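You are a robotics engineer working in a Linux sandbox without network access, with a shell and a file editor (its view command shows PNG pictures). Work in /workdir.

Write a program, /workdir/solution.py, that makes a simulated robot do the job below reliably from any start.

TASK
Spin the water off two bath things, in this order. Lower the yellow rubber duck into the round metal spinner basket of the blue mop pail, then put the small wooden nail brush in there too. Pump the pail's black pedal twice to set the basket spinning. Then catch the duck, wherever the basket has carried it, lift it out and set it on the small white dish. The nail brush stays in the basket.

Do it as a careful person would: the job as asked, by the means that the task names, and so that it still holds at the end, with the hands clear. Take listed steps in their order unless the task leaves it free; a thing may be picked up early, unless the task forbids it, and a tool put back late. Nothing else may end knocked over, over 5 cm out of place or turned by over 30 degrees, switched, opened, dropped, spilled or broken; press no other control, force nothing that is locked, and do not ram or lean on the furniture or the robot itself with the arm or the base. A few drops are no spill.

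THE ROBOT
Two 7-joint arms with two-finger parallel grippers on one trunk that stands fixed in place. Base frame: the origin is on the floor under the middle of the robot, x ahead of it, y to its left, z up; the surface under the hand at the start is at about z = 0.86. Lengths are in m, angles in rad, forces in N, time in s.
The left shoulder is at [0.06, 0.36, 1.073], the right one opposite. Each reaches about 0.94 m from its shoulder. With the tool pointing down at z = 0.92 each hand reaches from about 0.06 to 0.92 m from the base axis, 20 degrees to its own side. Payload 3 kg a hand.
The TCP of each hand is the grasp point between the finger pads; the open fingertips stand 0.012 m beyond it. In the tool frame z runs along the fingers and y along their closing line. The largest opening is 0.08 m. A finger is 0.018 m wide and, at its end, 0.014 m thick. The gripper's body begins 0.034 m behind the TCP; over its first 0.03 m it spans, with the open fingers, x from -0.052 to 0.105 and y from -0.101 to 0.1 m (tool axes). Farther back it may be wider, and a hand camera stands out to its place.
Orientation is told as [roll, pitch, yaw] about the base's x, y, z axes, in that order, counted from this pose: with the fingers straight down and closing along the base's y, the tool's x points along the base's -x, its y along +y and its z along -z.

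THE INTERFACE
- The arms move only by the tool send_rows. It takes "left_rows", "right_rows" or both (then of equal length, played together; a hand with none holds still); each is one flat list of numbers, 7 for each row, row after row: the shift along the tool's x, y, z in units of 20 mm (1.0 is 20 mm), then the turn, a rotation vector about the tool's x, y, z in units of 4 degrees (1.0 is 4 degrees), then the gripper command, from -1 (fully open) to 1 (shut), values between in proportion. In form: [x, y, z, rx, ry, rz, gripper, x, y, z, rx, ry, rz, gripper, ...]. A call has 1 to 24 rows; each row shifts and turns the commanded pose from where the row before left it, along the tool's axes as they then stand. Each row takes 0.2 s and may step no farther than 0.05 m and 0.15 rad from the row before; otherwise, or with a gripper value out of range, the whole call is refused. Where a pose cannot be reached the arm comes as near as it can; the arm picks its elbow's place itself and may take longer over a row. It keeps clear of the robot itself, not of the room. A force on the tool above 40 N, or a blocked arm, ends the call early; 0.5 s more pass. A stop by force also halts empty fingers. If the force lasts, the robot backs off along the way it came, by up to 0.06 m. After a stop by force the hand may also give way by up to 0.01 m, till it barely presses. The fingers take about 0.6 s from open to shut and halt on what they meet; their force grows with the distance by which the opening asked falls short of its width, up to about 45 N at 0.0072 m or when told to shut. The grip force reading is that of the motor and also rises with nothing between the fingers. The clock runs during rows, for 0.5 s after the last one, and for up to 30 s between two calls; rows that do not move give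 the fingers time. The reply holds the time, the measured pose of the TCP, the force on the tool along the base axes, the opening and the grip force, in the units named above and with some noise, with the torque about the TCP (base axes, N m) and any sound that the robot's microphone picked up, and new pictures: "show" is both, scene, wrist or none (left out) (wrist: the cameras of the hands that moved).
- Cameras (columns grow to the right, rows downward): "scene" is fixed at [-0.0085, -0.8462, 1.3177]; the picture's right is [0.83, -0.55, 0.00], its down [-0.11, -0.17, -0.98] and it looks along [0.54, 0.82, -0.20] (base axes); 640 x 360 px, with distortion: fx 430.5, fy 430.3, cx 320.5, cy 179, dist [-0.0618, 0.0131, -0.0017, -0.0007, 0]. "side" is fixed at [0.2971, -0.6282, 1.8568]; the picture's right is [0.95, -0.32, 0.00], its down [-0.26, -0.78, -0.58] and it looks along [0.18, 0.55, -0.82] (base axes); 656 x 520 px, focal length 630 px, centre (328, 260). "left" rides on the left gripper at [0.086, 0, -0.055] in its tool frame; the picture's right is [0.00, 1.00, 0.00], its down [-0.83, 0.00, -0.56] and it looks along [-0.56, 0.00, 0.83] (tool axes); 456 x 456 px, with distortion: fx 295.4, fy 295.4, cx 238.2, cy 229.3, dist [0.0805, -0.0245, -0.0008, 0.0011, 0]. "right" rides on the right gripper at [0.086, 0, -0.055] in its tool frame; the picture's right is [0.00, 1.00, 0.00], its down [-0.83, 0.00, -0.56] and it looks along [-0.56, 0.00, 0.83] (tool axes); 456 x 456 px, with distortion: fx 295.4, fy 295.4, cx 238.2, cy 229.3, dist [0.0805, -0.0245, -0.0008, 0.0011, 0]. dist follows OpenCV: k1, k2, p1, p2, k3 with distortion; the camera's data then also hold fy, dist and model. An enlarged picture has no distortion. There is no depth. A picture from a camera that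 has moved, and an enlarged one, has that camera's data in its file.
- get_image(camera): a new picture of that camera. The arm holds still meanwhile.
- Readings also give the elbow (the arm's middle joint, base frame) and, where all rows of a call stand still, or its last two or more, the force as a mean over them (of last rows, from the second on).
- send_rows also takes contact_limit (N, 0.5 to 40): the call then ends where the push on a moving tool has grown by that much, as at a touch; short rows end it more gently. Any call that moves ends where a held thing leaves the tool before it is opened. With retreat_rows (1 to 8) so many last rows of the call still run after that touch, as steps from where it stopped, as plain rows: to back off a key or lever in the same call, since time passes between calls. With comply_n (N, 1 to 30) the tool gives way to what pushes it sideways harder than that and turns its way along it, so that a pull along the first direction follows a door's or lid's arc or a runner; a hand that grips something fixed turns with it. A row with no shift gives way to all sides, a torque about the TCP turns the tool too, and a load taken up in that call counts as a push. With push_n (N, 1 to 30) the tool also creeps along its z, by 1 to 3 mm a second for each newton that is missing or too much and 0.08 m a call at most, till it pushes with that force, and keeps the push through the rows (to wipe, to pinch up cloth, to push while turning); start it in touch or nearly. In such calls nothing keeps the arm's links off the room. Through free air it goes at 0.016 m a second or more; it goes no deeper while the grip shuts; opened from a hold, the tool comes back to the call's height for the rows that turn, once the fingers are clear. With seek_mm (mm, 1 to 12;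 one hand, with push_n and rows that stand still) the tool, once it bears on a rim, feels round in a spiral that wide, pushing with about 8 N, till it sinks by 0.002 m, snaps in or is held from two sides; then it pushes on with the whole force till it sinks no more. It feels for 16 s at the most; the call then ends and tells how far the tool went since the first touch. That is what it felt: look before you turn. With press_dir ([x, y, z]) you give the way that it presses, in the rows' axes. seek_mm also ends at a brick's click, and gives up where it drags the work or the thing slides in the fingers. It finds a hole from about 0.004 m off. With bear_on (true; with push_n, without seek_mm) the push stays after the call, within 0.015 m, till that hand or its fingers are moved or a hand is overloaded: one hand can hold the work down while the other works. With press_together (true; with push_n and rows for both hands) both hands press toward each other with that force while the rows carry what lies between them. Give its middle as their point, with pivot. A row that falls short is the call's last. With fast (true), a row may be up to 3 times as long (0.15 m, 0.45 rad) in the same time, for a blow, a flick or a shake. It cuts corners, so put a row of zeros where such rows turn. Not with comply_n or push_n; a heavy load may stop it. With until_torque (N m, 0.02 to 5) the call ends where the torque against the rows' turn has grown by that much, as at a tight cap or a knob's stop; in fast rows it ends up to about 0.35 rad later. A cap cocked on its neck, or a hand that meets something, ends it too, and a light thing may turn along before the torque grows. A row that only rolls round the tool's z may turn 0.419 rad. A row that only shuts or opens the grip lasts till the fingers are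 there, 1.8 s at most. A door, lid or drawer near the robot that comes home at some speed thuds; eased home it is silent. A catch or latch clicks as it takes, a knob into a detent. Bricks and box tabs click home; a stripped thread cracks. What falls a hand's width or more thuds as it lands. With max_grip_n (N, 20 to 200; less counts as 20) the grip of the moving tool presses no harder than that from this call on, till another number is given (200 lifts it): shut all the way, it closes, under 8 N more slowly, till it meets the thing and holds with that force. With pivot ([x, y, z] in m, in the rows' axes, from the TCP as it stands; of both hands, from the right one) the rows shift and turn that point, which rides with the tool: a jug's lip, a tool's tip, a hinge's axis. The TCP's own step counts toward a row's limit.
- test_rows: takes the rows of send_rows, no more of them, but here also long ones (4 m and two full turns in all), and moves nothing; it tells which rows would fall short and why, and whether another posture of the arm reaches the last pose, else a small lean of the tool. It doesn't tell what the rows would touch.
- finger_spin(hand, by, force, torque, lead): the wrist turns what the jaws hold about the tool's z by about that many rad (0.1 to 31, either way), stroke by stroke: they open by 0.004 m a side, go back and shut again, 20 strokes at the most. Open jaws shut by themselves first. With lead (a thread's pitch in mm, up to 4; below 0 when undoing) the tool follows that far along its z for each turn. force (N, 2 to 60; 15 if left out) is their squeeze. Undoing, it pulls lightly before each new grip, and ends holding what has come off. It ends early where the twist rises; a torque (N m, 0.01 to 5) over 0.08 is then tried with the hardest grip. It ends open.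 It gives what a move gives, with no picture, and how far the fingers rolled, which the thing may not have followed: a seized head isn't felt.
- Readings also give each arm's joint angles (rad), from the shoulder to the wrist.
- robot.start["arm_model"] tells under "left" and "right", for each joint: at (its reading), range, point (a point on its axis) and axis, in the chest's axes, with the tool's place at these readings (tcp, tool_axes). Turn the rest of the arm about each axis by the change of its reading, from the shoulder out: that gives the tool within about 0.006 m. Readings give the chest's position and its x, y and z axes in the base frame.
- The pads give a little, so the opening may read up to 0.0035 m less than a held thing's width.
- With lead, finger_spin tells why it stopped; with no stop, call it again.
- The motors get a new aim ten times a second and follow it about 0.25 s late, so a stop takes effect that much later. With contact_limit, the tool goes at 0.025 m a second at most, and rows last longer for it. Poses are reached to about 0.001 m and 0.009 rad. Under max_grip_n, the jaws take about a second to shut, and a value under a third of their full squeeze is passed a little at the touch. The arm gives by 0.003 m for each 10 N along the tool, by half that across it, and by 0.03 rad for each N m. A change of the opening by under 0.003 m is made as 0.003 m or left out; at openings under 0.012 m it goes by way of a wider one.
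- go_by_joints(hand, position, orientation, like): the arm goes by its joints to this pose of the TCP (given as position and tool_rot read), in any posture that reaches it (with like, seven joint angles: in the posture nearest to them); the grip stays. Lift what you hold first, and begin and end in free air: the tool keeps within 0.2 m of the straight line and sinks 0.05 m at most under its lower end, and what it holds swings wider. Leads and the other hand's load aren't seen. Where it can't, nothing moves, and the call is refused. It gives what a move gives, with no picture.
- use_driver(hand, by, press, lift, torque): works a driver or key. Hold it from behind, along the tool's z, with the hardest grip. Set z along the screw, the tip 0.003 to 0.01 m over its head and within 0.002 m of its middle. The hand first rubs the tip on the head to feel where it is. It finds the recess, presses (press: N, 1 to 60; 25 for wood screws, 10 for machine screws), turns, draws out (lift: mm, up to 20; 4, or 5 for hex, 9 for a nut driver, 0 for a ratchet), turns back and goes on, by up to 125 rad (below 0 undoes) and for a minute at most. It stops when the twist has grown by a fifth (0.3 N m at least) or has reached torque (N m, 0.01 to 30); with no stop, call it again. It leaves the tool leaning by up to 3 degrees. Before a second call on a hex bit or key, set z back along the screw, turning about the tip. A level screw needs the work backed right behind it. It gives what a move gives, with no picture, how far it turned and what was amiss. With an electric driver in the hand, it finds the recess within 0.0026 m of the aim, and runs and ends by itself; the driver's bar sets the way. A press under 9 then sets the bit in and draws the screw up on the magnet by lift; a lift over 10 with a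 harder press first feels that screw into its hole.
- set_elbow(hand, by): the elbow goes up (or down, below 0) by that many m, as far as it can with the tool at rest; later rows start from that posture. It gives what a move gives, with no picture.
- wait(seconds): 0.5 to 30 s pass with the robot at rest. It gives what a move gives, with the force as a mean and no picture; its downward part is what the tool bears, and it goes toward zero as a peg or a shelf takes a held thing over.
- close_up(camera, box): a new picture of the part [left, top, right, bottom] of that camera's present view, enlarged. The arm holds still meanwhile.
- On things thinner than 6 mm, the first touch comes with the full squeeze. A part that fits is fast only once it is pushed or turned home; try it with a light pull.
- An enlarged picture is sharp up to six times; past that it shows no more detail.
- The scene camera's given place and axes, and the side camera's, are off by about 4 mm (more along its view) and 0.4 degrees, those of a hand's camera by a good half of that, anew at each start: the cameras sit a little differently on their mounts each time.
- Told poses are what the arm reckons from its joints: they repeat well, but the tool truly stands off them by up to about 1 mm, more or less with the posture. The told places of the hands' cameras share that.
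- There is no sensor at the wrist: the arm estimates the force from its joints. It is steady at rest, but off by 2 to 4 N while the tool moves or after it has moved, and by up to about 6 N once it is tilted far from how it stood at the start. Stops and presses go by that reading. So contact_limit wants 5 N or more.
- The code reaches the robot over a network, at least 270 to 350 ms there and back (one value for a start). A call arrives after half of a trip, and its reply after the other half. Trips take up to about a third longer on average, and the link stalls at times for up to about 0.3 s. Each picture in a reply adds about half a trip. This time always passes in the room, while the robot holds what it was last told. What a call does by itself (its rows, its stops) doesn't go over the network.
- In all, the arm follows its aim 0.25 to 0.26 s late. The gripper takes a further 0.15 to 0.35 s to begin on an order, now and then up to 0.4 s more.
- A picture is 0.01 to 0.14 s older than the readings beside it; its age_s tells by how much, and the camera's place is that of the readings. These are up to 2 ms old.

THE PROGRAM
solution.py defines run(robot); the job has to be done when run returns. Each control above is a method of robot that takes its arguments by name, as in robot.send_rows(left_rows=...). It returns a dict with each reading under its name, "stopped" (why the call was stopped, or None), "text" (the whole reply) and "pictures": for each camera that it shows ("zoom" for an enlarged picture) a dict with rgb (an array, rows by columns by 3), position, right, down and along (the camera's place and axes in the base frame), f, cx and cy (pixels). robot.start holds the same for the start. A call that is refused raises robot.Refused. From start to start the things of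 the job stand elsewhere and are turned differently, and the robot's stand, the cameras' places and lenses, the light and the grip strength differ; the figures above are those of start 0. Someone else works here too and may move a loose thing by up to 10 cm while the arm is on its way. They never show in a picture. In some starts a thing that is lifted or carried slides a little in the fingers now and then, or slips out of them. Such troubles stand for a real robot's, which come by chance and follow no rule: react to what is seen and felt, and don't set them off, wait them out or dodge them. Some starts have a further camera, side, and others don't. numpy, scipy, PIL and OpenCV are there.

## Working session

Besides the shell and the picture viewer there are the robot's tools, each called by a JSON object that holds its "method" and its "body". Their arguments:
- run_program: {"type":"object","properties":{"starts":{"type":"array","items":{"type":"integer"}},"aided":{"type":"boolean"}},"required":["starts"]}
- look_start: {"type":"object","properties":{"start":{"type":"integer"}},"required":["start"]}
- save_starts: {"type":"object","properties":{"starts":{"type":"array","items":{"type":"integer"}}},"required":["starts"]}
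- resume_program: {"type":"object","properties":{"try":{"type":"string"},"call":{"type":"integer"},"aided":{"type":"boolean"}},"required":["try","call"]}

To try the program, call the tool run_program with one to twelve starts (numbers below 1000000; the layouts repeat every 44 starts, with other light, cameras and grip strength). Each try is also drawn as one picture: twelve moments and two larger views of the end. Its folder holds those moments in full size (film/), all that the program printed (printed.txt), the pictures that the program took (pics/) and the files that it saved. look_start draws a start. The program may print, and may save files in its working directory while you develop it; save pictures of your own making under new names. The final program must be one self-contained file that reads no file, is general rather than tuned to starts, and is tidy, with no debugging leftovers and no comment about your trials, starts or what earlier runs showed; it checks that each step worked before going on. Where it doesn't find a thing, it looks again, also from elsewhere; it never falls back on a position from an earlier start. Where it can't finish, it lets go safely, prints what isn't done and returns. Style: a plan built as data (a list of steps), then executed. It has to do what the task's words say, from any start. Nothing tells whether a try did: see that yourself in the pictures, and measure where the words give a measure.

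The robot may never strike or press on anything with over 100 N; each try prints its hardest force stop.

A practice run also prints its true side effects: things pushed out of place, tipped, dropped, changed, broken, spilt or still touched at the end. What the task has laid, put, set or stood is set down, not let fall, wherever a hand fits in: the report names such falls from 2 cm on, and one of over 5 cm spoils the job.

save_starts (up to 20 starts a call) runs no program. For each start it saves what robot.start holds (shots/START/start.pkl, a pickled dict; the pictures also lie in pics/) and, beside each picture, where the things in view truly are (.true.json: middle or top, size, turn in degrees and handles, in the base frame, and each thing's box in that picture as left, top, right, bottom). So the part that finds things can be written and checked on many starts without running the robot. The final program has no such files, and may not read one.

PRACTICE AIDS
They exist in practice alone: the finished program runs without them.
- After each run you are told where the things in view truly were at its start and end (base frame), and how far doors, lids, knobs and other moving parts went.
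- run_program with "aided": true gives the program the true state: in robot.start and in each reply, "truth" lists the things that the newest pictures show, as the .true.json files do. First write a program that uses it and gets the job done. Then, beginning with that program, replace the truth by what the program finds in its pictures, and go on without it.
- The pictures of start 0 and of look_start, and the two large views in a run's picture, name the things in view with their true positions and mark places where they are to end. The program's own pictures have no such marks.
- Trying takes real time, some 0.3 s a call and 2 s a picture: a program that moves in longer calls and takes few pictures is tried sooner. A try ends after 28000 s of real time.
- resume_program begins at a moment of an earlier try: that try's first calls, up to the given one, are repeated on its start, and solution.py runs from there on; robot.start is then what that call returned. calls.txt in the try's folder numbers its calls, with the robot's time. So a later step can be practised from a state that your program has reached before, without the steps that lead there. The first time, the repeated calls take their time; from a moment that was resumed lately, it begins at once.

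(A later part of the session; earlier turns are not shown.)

View /workdir/view/m1.png

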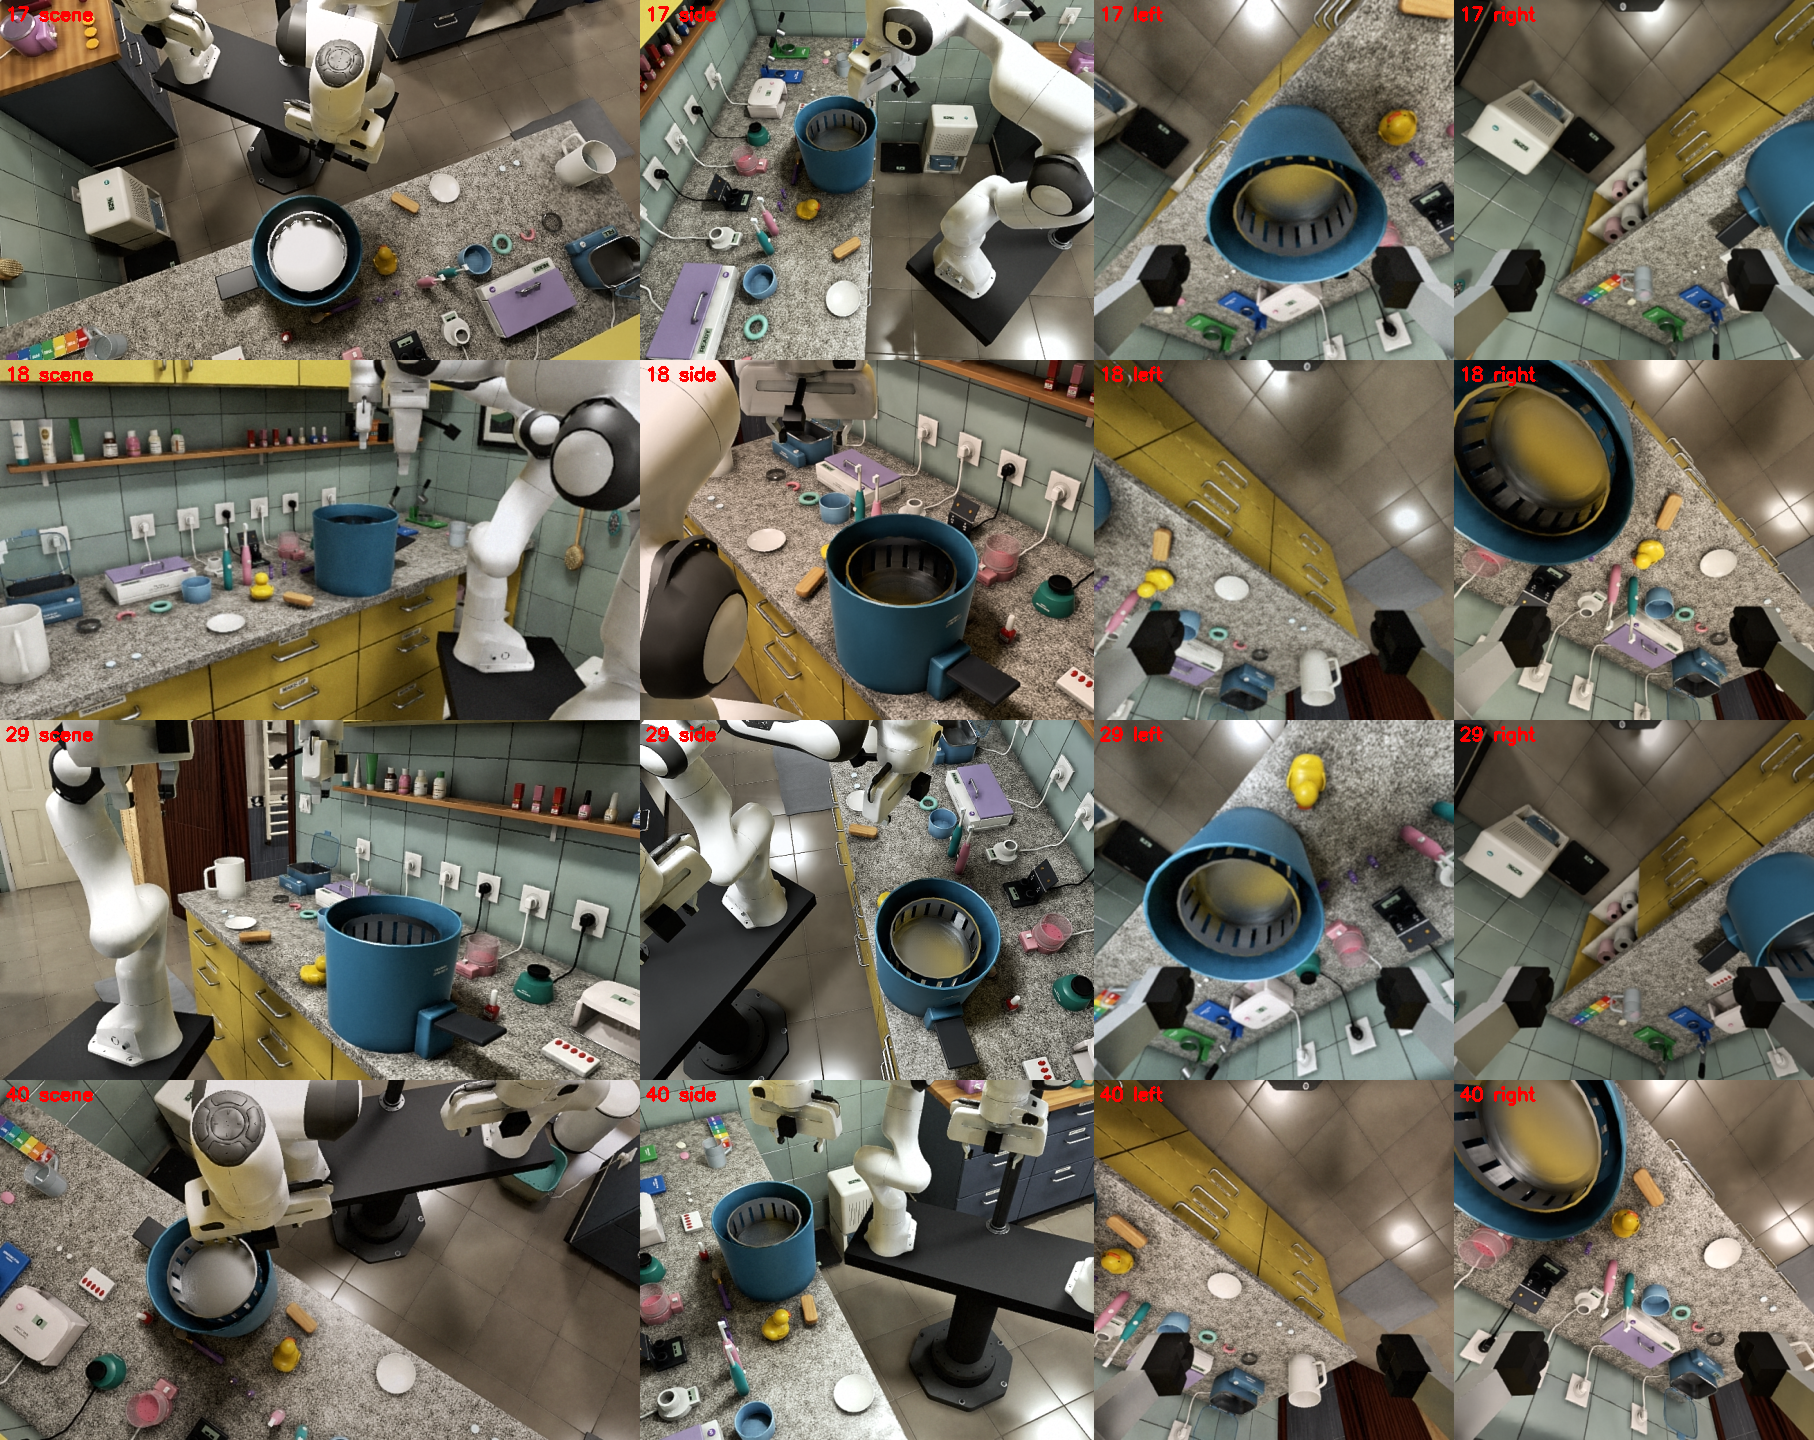

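View /workdir/view/m2.png

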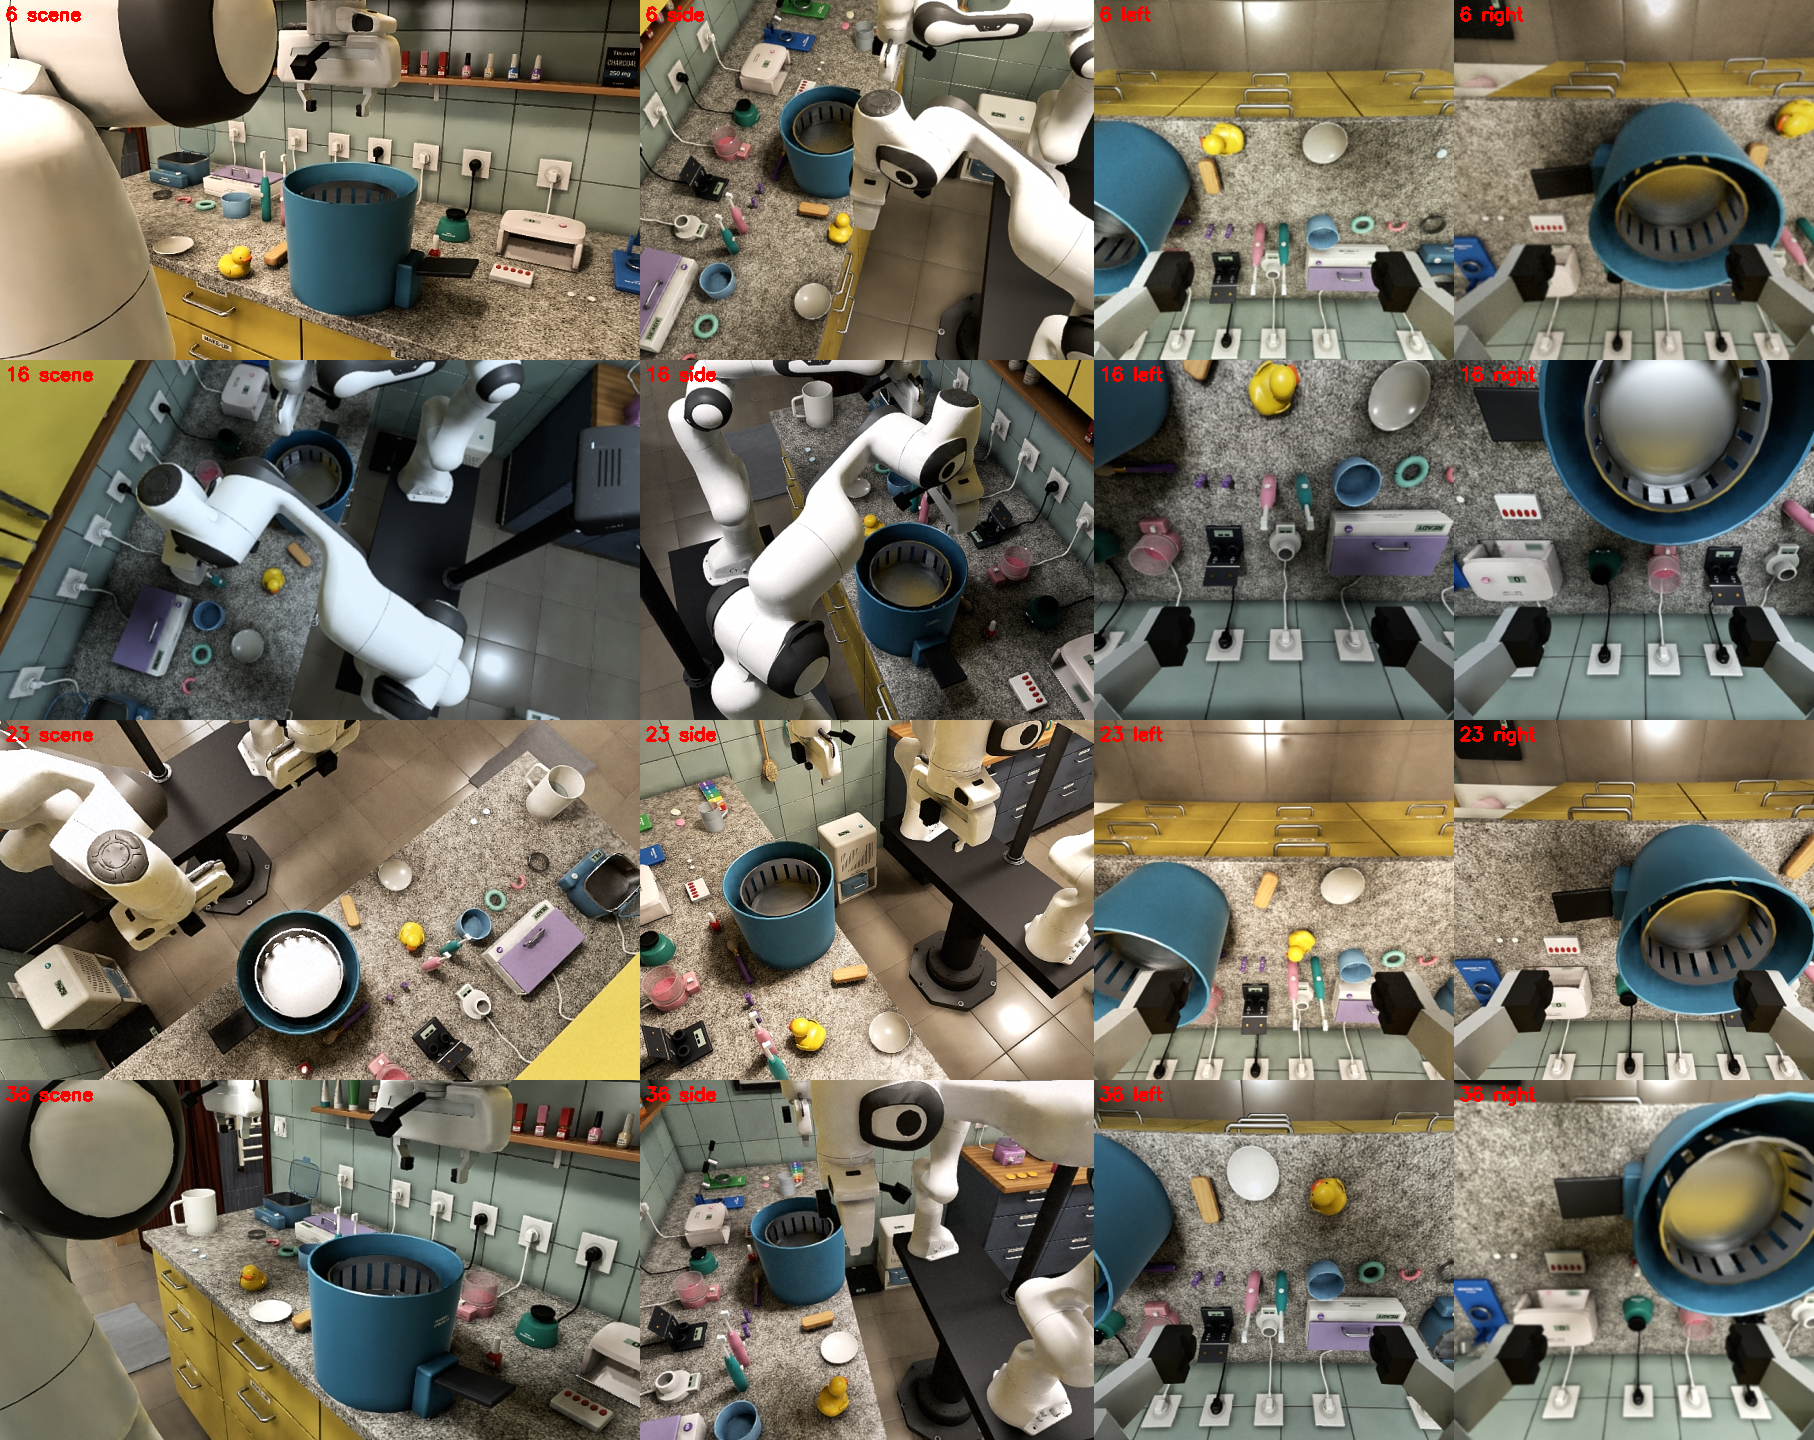

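```bash
cd /workdir; cat > lib.py <<'E'
import pickle,json,cv2,numpy as np
def load(s):
    d=pickle.load(open(f'shots/{s}/start.pkl','rb'))
    t=json.load(open(f'shots/{s}/pics/000_left.true.json'))['things']
    return d,truth(t)
def truth(t):
    def g(n,k):
        l=[x for x in t if x['name']==n and k in x]
        return l[0] if l else None
    return dict(duck=g('rubber duck','yaw'),brush=g('nail brush','yaw'),dish=g('tablet dish','yaw'),basket=g('mop spinner basket','top'),pedal=g('mop pail pedal','pivot'),spin=g('mop spinner basket','now'))
def loadpic(path):
    c=json.load(open(path[:-4]+'.json'))
    c={k:(np.array(v) if isinstance(v,list) else v) for k,v in c.items()}
    c['rgb']=cv2.imread(path)[:,:,::-1].copy()
    return c
def proj(c,P):
    P=np.asarray(P,float)-c['position']
    z=P@c['along'];x=P@c['right']/z;y=P@c['down']/z
    k1,k2,p1,p2,k3=c.get('dist',np.zeros(5)) if c.get('dist') is not None else np.zeros(5)
    r2=x*x+y*y;g=1+r2*(k1+r2*(k2+r2*k3))
    xd=x*g+2*p1*x*y+p2*(r2+2*x*x);yd=y*g+p1*(r2+2*y*y)+2*p2*x*y
    return np.stack([c['cx']+c['f']*xd,c['cy']+c.get('fy',c['f'])*yd],-1)
def rays(c,uv):
    uv=np.asarray(uv,float)
    xd=(uv[...,0]-c['cx'])/c['f'];yd=(uv[...,1]-c['cy'])/c.get('fy',c['f'])
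    k1,k2,p1,p2,k3=c.get('dist',np.zeros(5)) if c.get('dist') is not None else np.zeros(5)
    x,y=xd,yd
    for _ in range(8):
        r2=x*x+y*y;g=1+r2*(k1+r2*(k2+r2*k3))
        x=(xd-2*p1*x*y-p2*(r2+2*x*x))/g;y=(yd-p1*(r2+2*y*y)-2*p2*x*y)/g
    d=x[...,None]*c['right']+y[...,None]*c['down']+c['along']
    return d/np.linalg.norm(d,axis=-1,keepdims=True)
def circle(c,r,z,n=90):
    a=np.linspace(0,2*np.pi,n,endpoint=False)
    return np.stack([c[0]+r*np.cos(a),c[1]+r*np.sin(a),np.full(n,z)],1)
def crop(c,P,half,k,marks=()):
    u=proj(c,P);x0=int(u[0]-half);y0=int(u[1]-half)
    M=np.array([[k,0,-k*x0+(k-1)/2],[0,k,-k*y0+(k-1)/2]],float)
    im=cv2.warpAffine(c['rgb'][:,:,::-1],M,(int(2*half*k),int(2*half*k)),flags=cv2.INTER_CUBIC)
    for pts,col in marks:
        for q in np.atleast_2d(proj(c,pts)):
            q=M[:,:2]@q+M[:,2]
            cv2.circle(im,(int(round(q[0])),int(round(q[1]))),1,col,-1)
    return im
E
cat > t1.py <<'E'
from lib import *
ims=[]
for s,cam,h in [(18,'side',130),(29,'side',110),(23,'right',130),(36,'right',150),(40,'side',100),(17,'left',130)]:
    d,t=load(s);c=d['pictures'][cam];b=t['basket']['top']
    ims.append(crop(c,[b[0],b[1],1.03],h,300/h,[(circle(b,0.14,1.10),(0,0,255)),(circle(b,0.09,0.978),(0,255,0)),(circle(b,0.10,1.06),(255,0,255))])[:600,:600])
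ims=[cv2.resize(i,(600,600)) for i in ims]
cv2.imwrite('view/a.png',np.vstack([np.hstack(ims[:3]),np.hstack(ims[3:])]))
E
python3 t1.py
```

```text
(no output)
```

View /workdir/view/a.png

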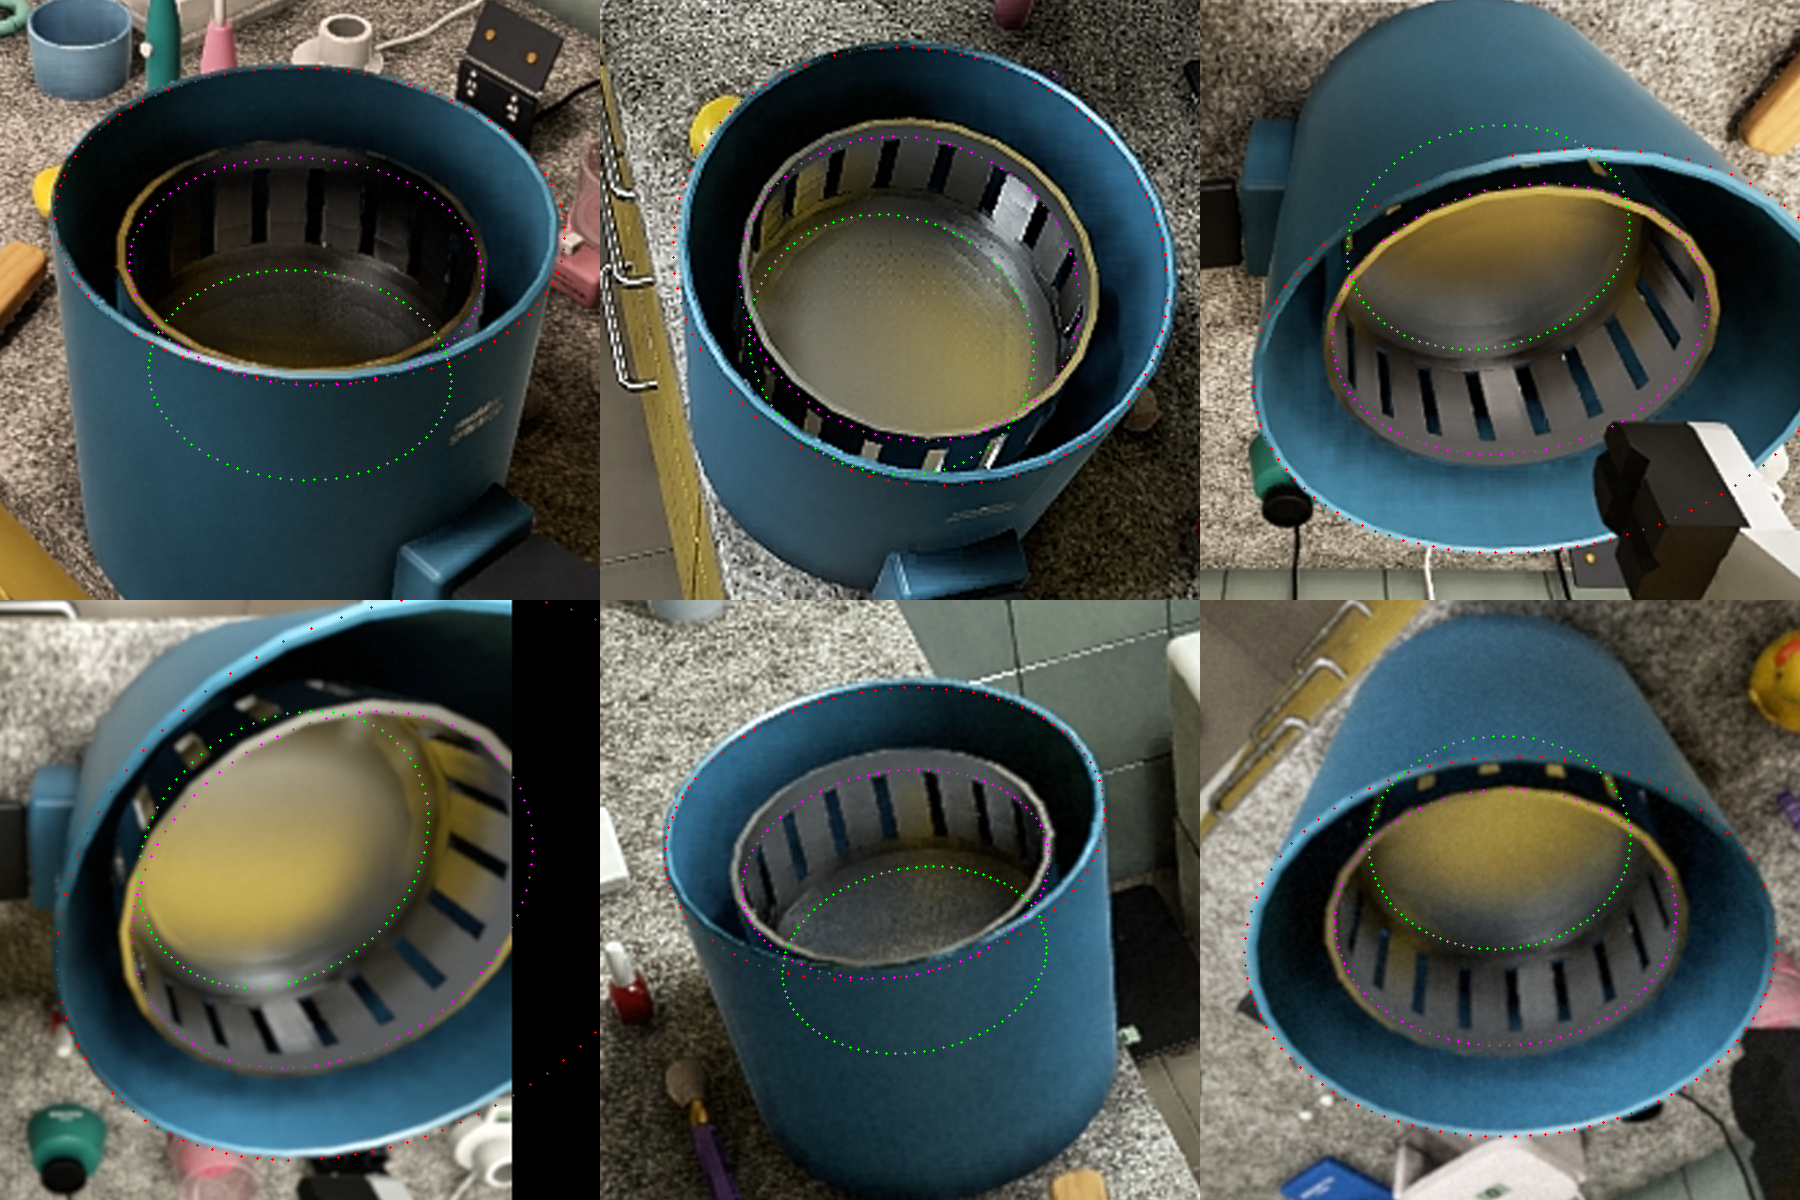

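```bash
cd /workdir; cat > base.txt <<'E'
import numpy as np, cv2, pickle
from scipy.spatial.transform import Rotation as Rot
DOWN=np.diag([-1.,1.,-1.])
def Rz(a): return Rot.from_euler('z',a).as_matrix()
def tool(yaw,pitch=0.,roll=0.): return Rot.from_euler('xyz',[roll,pitch,yaw]).as_matrix()@DOWN
class H:
    def __init__(s,robot):
        s.r=robot;s.last=robot.start;s.g={'left':-1.,'right':-1.};s.truth=robot.start.get('truth')
    def up(s,rep):
        s.last=rep
        if rep.get('truth'): s.truth=rep['truth']
        return rep
    def T(s,n,k):
        t=s.truth['things'] if isinstance(s.truth,dict) else s.truth
        l=[x for x in t if x['name']==n and k in x]
        return l[0] if l else None
    def pose(s,h):
        return np.array(s.last[h+'_position']),Rot.from_euler('xyz',s.last[h+'_tool_rot']).as_matrix()@DOWN
    def go(s,h,p,R=None,step=0.04,grip=None,still=0,**kw):
        p0,R0=s.pose(h);p=np.array(p,float)
        if R is None:R=R0
        if grip is not None:s.g[h]=grip
        rv=Rot.from_matrix(R0.T@R).as_rotvec()
        n=max(1,int(np.ceil(np.linalg.norm(p-p0)/step)),int(np.ceil(np.linalg.norm(rv)/0.14)))
        rows=[]
        for i in range(n):
            Ri=R0@Rot.from_rotvec(rv*i/n).as_matrix()
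            rows.append(list(Ri.T@(p-p0)/n/0.02)+list(rv/n/np.radians(4))+[s.g[h]])
        rows+=[[0]*6+[s.g[h]]]*still
        for i in range(0,len(rows),24):
            k=dict(kw)
            if i+24<len(rows):k.pop('show',None)
            rep=s.up(s.r.send_rows(**{h+'_rows':[float(x) for r in rows[i:i+24] for x in r]},**k))
            if rep['stopped']:break
        q,Q=s.pose(h)
        print('t%.1f'%rep['t'],h,'to',p.round(4),'err',((q-p)*1e3).round(1),'rot',np.degrees(Rot.from_matrix(Q.T@R).magnitude()).round(2),'F',rep[h+'_contact_force'],'w',rep[h+'_grip_width'],rep[h+'_grip_force'],rep['stopped'] or '')
        return rep
    def grip(s,h,g,n=6,**kw):
        s.g[h]=g
        rep=s.up(s.r.send_rows(**{h+'_rows':([0.]*6+[float(g)])*n},**kw))
        print('t%.1f'%rep['t'],h,'grip',g,'w',rep[h+'_grip_width'],rep[h+'_grip_force'],'F',rep[h+'_contact_force'],rep['stopped'] or '')
        return rep
def project(c,P):
    P=np.asarray(P,float)-c['position']
    z=P@c['along'];x=P@c['right']/z;y=P@c['down']/z
    return np.array([c['cx']+c['f']*x,c['cy']+c['f']*y])
def zoom(h,cam,c,P,half):
    u=project(c,P)
    H_,W_=c['rgb'].shape[:2]
    box=[int(max(0,u[0]-half)),int(max(0,u[1]-half)),int(min(W_,u[0]+half)),int(min(H_,u[1]+half))]
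    return h.r.close_up(camera=cam,box=box)
E
cat base.txt > solution.py; cat >> solution.py <<'E'
def run(robot):
    h=H(robot)
    print(type(h.truth))
    d=np.array(h.T('rubber duck','yaw')['centre']);b=np.array(h.T('nail brush','yaw')['centre'])
    CAM=np.array([0.086,0,-0.055]);AL=np.array([-0.56,0,0.83])
    first=True
    for tgt,yaw,pitch,dist in [(d,0,0.55,0.30),(d,0,0.0,0.25),(d,0,-0.5,0.25),(d,-1.0,-0.5,0.25),(d,-2.0,-0.4,0.25),(d,-2.9,0,0.25),(b,-2.0,-0.3,0.25),(b,-0.8,-0.4,0.25),(b,0,0.55,0.3)]:
        R=tool(yaw,pitch)
        p=tgt-R@AL*dist-R@CAM
        rep=h.go('left',p,R,show='wrist')
        c=rep['pictures']['left']
        z=zoom(h,'left',c,tgt,75)
        if first:
            print(rep['text']);print(z['text']);print(z.keys(),{k:(v if k!='rgb' else v.shape) for k,v in z['pictures']['zoom'].items()});first=False
    rep=h.go('left',[0.55,0.15,1.25],tool(0))
    rep=h.go('right',[0.55,-0.25,1.33],tool(np.pi/2,-0.9),show='wrist')
    rep=h.go('left',[0.55,0.15,1.25],tool(-np.pi/2))
    robot.get_image(camera='right')
    rep=h.go('left',[0.55,0.15,1.25],tool(np.pi/2-0.4))
    robot.get_image(camera='right')
E
```

```text
(no output)
```

{"method": "run_program", "body": {"starts": [1], "aided": true}}

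```text
start 1: the program ran to its end; ended at 40 s after 24 calls; force stops 0; side effects: none; picture: runs/004_start1/film.png
truly, at the start (base frame, m): rubber duck middle [0.441, 0.127, 0.898], turned 32.0 degrees; mop spinner basket top [0.53, -0.2, 0.978], turned 1.0 degrees; nail brush middle [0.568, 0.301, 0.877], turned 14.0 degrees; mop pail pedal middle [0.53, -0.417, 0.956], turned to -0.0 degrees (shut 0.0, open 42.0); tablet dish middle [0.604, 0.419, 0.867], turned -178.0 degrees; mop spinner basket middle [0.53, -0.2, 1.001], turned to 1.3 degrees (shut 0.0, open 360.0); spin mop pail middle [0.53, -0.21, 0.98], turned 0.0 degrees; toothbrush button middle [0.708, 0.17, 0.945], slid to -0.0 (shut 0.0, open 0.004); toothbrush button middle [0.708, 0.1, 0.945], slid to -0.0 (shut 0.0, open 0.004)
truly, at the end (base frame, m): rubber duck middle [0.441, 0.127, 0.898], turned 32.0 degrees; mop spinner basket top [0.53, -0.2, 0.978], turned 1.0 degrees; nail brush middle [0.568, 0.301, 0.877], turned 14.0 degrees; mop pail pedal middle [0.53, -0.417, 0.956], turned to -0.0 degrees (shut 0.0, open 42.0); tablet dish middle [0.604, 0.419, 0.867], turned -178.0 degrees; mop spinner basket middle [0.53, -0.2, 1.001], turned to 1.3 degrees (shut 0.0, open 360.0); toothbrush button middle [0.708, 0.17, 0.945], slid to -0.0 (shut 0.0, open 0.004); toothbrush button middle [0.708, 0.1, 0.945], slid to -0.0 (shut 0.0, open 0.004); electric toothbrush middle [0.725, 0.17, 0.966], turned -90.0 degrees; electric toothbrush middle [0.725, 0.1, 0.966], turned -90.0 degrees; spin mop pail middle [0.53, -0.21, 0.98], turned 0.0 degrees; rechargeable battery middle [0.72, 0.01, 0.884], turned -90.0 degrees; retainer cup middle [0.72, 0.28, 0.888],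 turned -90.0 degrees; steriliser start button middle [0.816, 0.275, 0.923], slid to -0.0 (shut 0.0, open 0.004); rechargeable battery middle [0.72, -0.045, 0.884], turned -90.0 degrees
truly, parts that move: mop pail pedal turns from 0 (shut) to 42 (open) degrees: -0 at the start, -0 to -0 on the way, -0 at the end; mop spinner basket turns from 0 (shut) to 360 (open) degrees: 1.3 at the start, 1.3 to 1.3 on the way, 1.3 at the end; toothbrush button slides from 0 (shut) to 4 (open) mm: -0 at the start, -0 to -0 on the way, -0 at the end; nail polish drawer slides from 0 (shut) to 370 (open) mm: 0 at the start, 0 to 0 on the way, 0 at the end; steriliser start button slides from 0 (shut) to 4 (open) mm: -0 at the start, -0 to -0 on the way, -0 at the end; steriliser lid turns from 0 (shut) to 100 (open) degrees: -0 at the start, -0 to -0 on the way, -0 at the end
<class 'list'>
t2.0 left to [0.4725 0.127  1.1063] err [ 0.   0.  -0.8] rot 0.25 F [-0.8, 0.1, 0.8] w 0.08 0.0 
t: 2.0
left_position: [0.4725, 0.127, 1.1055]
left_tool_rot: [-0.002, 0.55, -0.005]
left_contact_force: [-0.8, 0.1, 0.8]
left_ft_torque: [0.29, -0.07, 0.23]
left_grip_width: 0.08
left_grip_force: 0.0
left_joint angles: [0.312, 0.072, 0.106, 1.859, 0.209, 1.717, 0.394]
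left_elbow: [0.157, 0.32, 1.3819]
right_position: [0.4519, -0.1769, 1.341]
right_tool_rot: [0.0, 0.002, 0.0]
right_contact_force: [-0.5, -0.2, -0.2]
right_ft_torque: [-0.04, -0.09, 0.0]
right_grip_width: 0.08
right_grip_force: 0.1
right_joint angles: [0.232, -0.318, 0.157, 1.705, 0.051, 1.751, 0.389]
right_elbow: [0.036, -0.3519, 1.399]
left joints allow a turn about the tool's z of: [4.014, -1.571]
chest position: [0.0, -0.0002, 1.0732]
chest axes: [[1.0, -0.0001, -0.0001], [0.0001, 1.0, 0.0001], [0.0001, -0.0001, 1.0]]
3.06 times; it has an f, cx and cy of its own
dict_keys(['stopped', 'text', '3.06 times; it has an f, cx and cy of its own', 'truth', 'pictures']) {'position': array([0.426 , 0.1273, 1.1953]), 'right': array([ 0.0022,  1.    , -0.0016]), 'down': array([ 0.999 , -0.0021,  0.0453]), 'along': array([ 0.0453, -0.0017, -0.999 ]), 'f': 902.6, 'cx': 228.6, 'cy': 225.7, 'age_s': 0.035, 'rgb': (456, 456, 3)}
t4.2 left to [0.387  0.127  1.0505] err [-0.1  0.  -0.3] rot 0.28 F [-0.9, 0.4, -0.5] w 0.08 0.0 
t6.5 left to [0.3205 0.127  1.0059] err [ 0.5 -0.3  0.9] rot 0.06 F [-1.3, 0.0, -0.8] w 0.08 0.0 
t9.9 left to [0.3759 0.2284 1.0059] err [ 0.3  0.2 -0.3] rot 0.45 F [-2.2, -1.4, 1.2] w 0.08 0.0 
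t12.9 left to [0.4864 0.2262 1.0174] err [-0.5  0.8  0.1] rot 0.29 F [-3.1, -0.8, 0.5] w 0.08 0.2 
t15.9 left to [0.4934 0.1399 1.0505] err [-0.2 -0.6  0.1] rot 0.29 F [-1.6, 1.1, -1.2] w 0.08 0.1 
t18.6 left to [0.6082 0.3889 1.0067] err [-0.2  0.9  1.3] rot 0.51 F [-1.5, 0.7, -0.8] w 0.08 0.1 
t21.8 left to [0.492  0.3793 0.9964] err [-0.5  0.5 -1.6] rot 0.47 F [-0.7, 0.4, 0.6] w 0.08 0.0 
t25.0 left to [0.5995 0.301  1.0853] err [-0.3 -0.3  0.4] rot 0.42 F [-1.1, 1.2, -0.2] w 0.08 0.1 
t27.5 left to [0.55 0.15 1.25] err [ 0.6  0.9 -0.4] rot 0.26 F [-0.6, 0.0, -2.6] w 0.08 0.1 
t31.1 right to [ 0.55 -0.25  1.33] err [ 0.  -0.7  0.2] rot 0.45 F [-0.9, 1.2, 2.7] w 0.08 0.1 
t34.4 left to [0.55 0.15 1.25] err [-0.4  0.1  0.2] rot 0.32 F [-0.7, -0.4, -1.9] w 0.08 0.1 
t39.6 left to [0.55 0.15 1.25] err [-0.2  0.6 -0.1] rot 0.32 F [-1.1, 1.5, -0.1] w 0.08 0.1
```

```bash
cd /workdir; ls runs/004_start1 runs/004_start1/pics | head -80 | tr '\n' ' '; cat > grid.py <<'E'
import sys,cv2,numpy as np
out,nc,h=sys.argv[1],int(sys.argv[2]),int(sys.argv[3])
ims=[]
for f in sys.argv[4:]:
    im=cv2.imread(f);im=cv2.resize(im,(int(im.shape[1]*h/im.shape[0]),h),interpolation=cv2.INTER_AREA if h<im.shape[0] else cv2.INTER_CUBIC)
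    cv2.putText(im,f.split('/')[-1][:-4],(3,14),0,0.5,(0,0,255),1);ims.append(im)
rows=[np.hstack(ims[i:i+nc]) for i in range(0,len(ims),nc)]
w=max(r.shape[1] for r in rows)
cv2.imwrite(out,np.vstack([np.pad(r,((0,0),(0,w-r.shape[1]),(0,0))) for r in rows]))
E
python3 grid.py view/a.png 4 400 runs/004_start1/pics/*zoom.png $(ls runs/004_start1/pics/*right.png | tail -3)
```

```text
runs/004_start1: calls.txt film film.png pics printed.txt solution.py  runs/004_start1/pics: 000_left.json 000_left.png 000_right.json 000_right.png 000_scene.json 000_scene.png 000_side.json 000_side.png 001_left.json 001_left.png 002_zoom.json 002_zoom.png 003_left.json 003_left.png 004_zoom.json 004_zoom.png 005_left.json 005_left.png 007_zoom.json 007_zoom.png 008_left.json 008_left.png 009_zoom.json 009_zoom.png 010_left.json 010_left.png 012_zoom.json 012_zoom.png 013_left.json 013_left.png 014_zoom.json 014_zoom.png 015_left.json 015_left.png 017_zoom.json 017_zoom.png 018_left.json 018_left.png 019_zoom.json 019_zoom.png 020_left.json 020_left.png 022_zoom.json 022_zoom.png 024_right.json 024_right.png 027_right.json 027_right.png 030_right.json 030_right.png 
```

View /workdir/view/a.png

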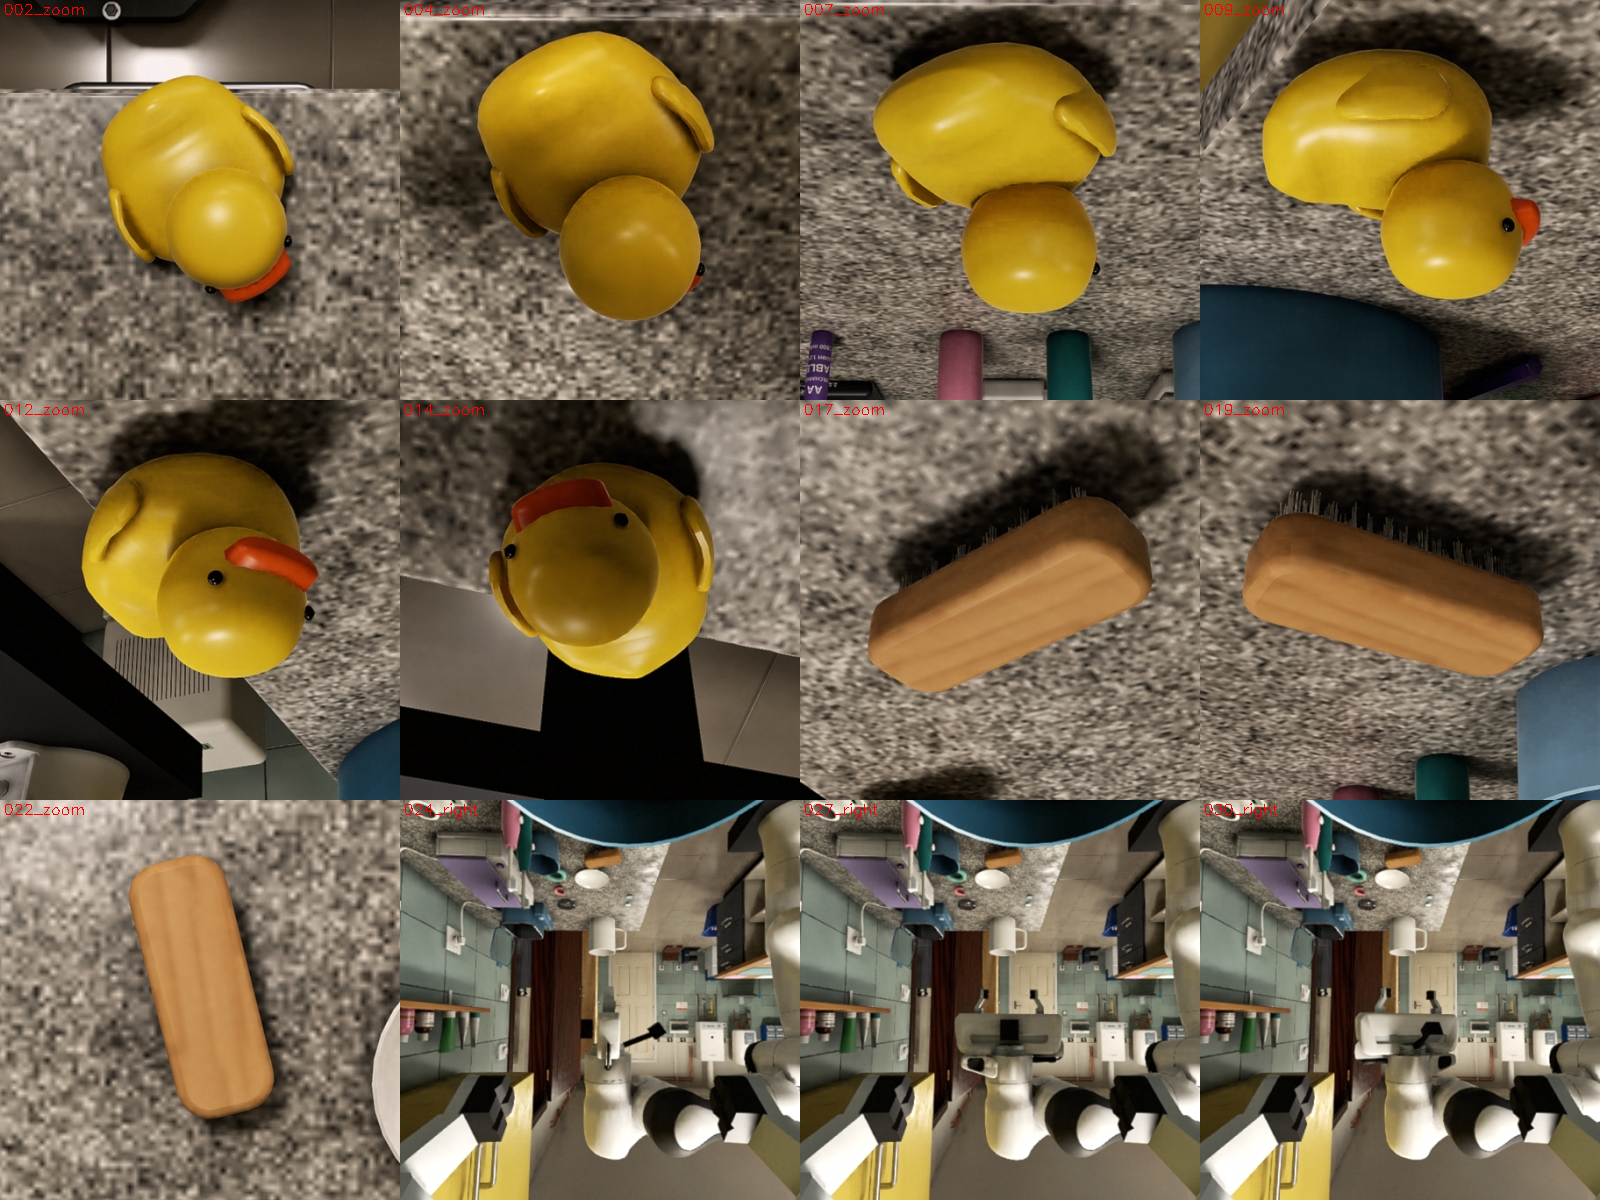

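```bash
cd /workdir; cat > t2.py <<'E'
from lib import *
from scipy.spatial.transform import Rotation as Rot
DOWN=np.diag([-1.,1.,-1.])
ims=[]
for f,yaw,p in [('024',0,[0.5506,0.1509,1.2496]),('027',-np.pi/2,[.5496,.1501,1.2502])]:
    c=loadpic(f'runs/004_start1/pics/{f}_right.png')
    R=Rot.from_euler('z',yaw).as_matrix()@DOWN
    g=np.arange(-0.12,0.121,0.02);zz=np.arange(-0.12,0.021,0.02)
    P=np.array([[a,0,z] if yaw==0 else [0,a,z] for a in g for z in zz])@R.T+p
    im=crop(c,np.array(p)+[0,0,0.07],95,4.5,[(P,(0,0,255)),(np.array([p]),(0,255,0))])
    ims.append(im[::-1])
cv2.imwrite('view/a.png',np.hstack(ims))
E
python3 t2.py
cat > t3.py <<'E'
from lib import *
from scipy.spatial.transform import Rotation as Rot
from scipy.optimize import least_squares
# visual hull of duck
cams=[loadpic(f'runs/004_start1/pics/{f}_zoom.png') for f in ['002','004','007','009','012','014']]
masks=[]
for c in cams:
    hsv=cv2.cvtColor(c['rgb'],cv2.COLOR_RGB2HSV)
    m=((hsv[...,0]<35)&(hsv[...,1]>150)&(hsv[...,2]>40)).astype(np.uint8)
    n,l,st,ce=cv2.connectedComponentsWithStats(m);k=l[228,228] or 1+np.argmax(st[1:,4])
    m=(l==k).astype(np.uint8);cs,_=cv2.findContours(m,cv2.RETR_EXTERNAL,cv2.CHAIN_APPROX_NONE);m[:]=0;cv2.drawContours(m,cs,-1,1,-1)
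    masks.append(m)
pickle.dump((cams,masks),open('duckviews.pkl','wb'))
R=Rot.from_euler('z',32,degrees=True).as_matrix()
g=np.arange(-0.055,0.0551,0.001);z=np.arange(0,0.085,0.001)
X,Y,Z=np.meshgrid(g,g,z,indexing='ij');P=np.stack([X,Y,Z],-1).reshape(-1,3)
W=P@R.T+[0.441,0.127,0.86]
occ=np.ones(len(P),bool)
for c,m in zip(cams,masks):
    u=np.clip(proj(c,W).round().astype(int),0,455);occ&=m[u[:,1],u[:,0]]>0
occ=occ.reshape(X.shape)
for k in range(2,84,3):
    s=occ[:,:,k]
    if s.any():print('z%d x %d..%d y %d..%d'%(k,*(1e3*g[np.where(s.any(1))[0][[0,-1]]]).round(),*(1e3*g[np.where(s.any(0))[0][[0,-1]]]).round()))
E
python3 t3.py
```

```text
z2 x -34..28 y -36..30
z5 x -37..31 y -36..33
z8 x -40..31 y -36..34
z11 x -43..31 y -35..36
z14 x -45..30 y -35..37
z17 x -45..30 y -35..38
z20 x -44..32 y -34..38
z23 x -44..34 y -34..37
z26 x -43..36 y -33..35
z29 x -41..37 y -33..34
z32 x -38..38 y -26..32
z35 x -35..41 y -21..31
z38 x -31..41 y -21..28
z41 x -26..40 y -22..26
z44 x -20..40 y -21..26
z47 x -14..39 y -21..25
z50 x -10..39 y -20..25
z53 x -5..37 y -19..25
z56 x -4..36 y -18..24
z59 x -3..34 y -17..22
z62 x -1..31 y -16..20
z65 x 3..28 y -11..18
z68 x 7..21 y -4..16
```

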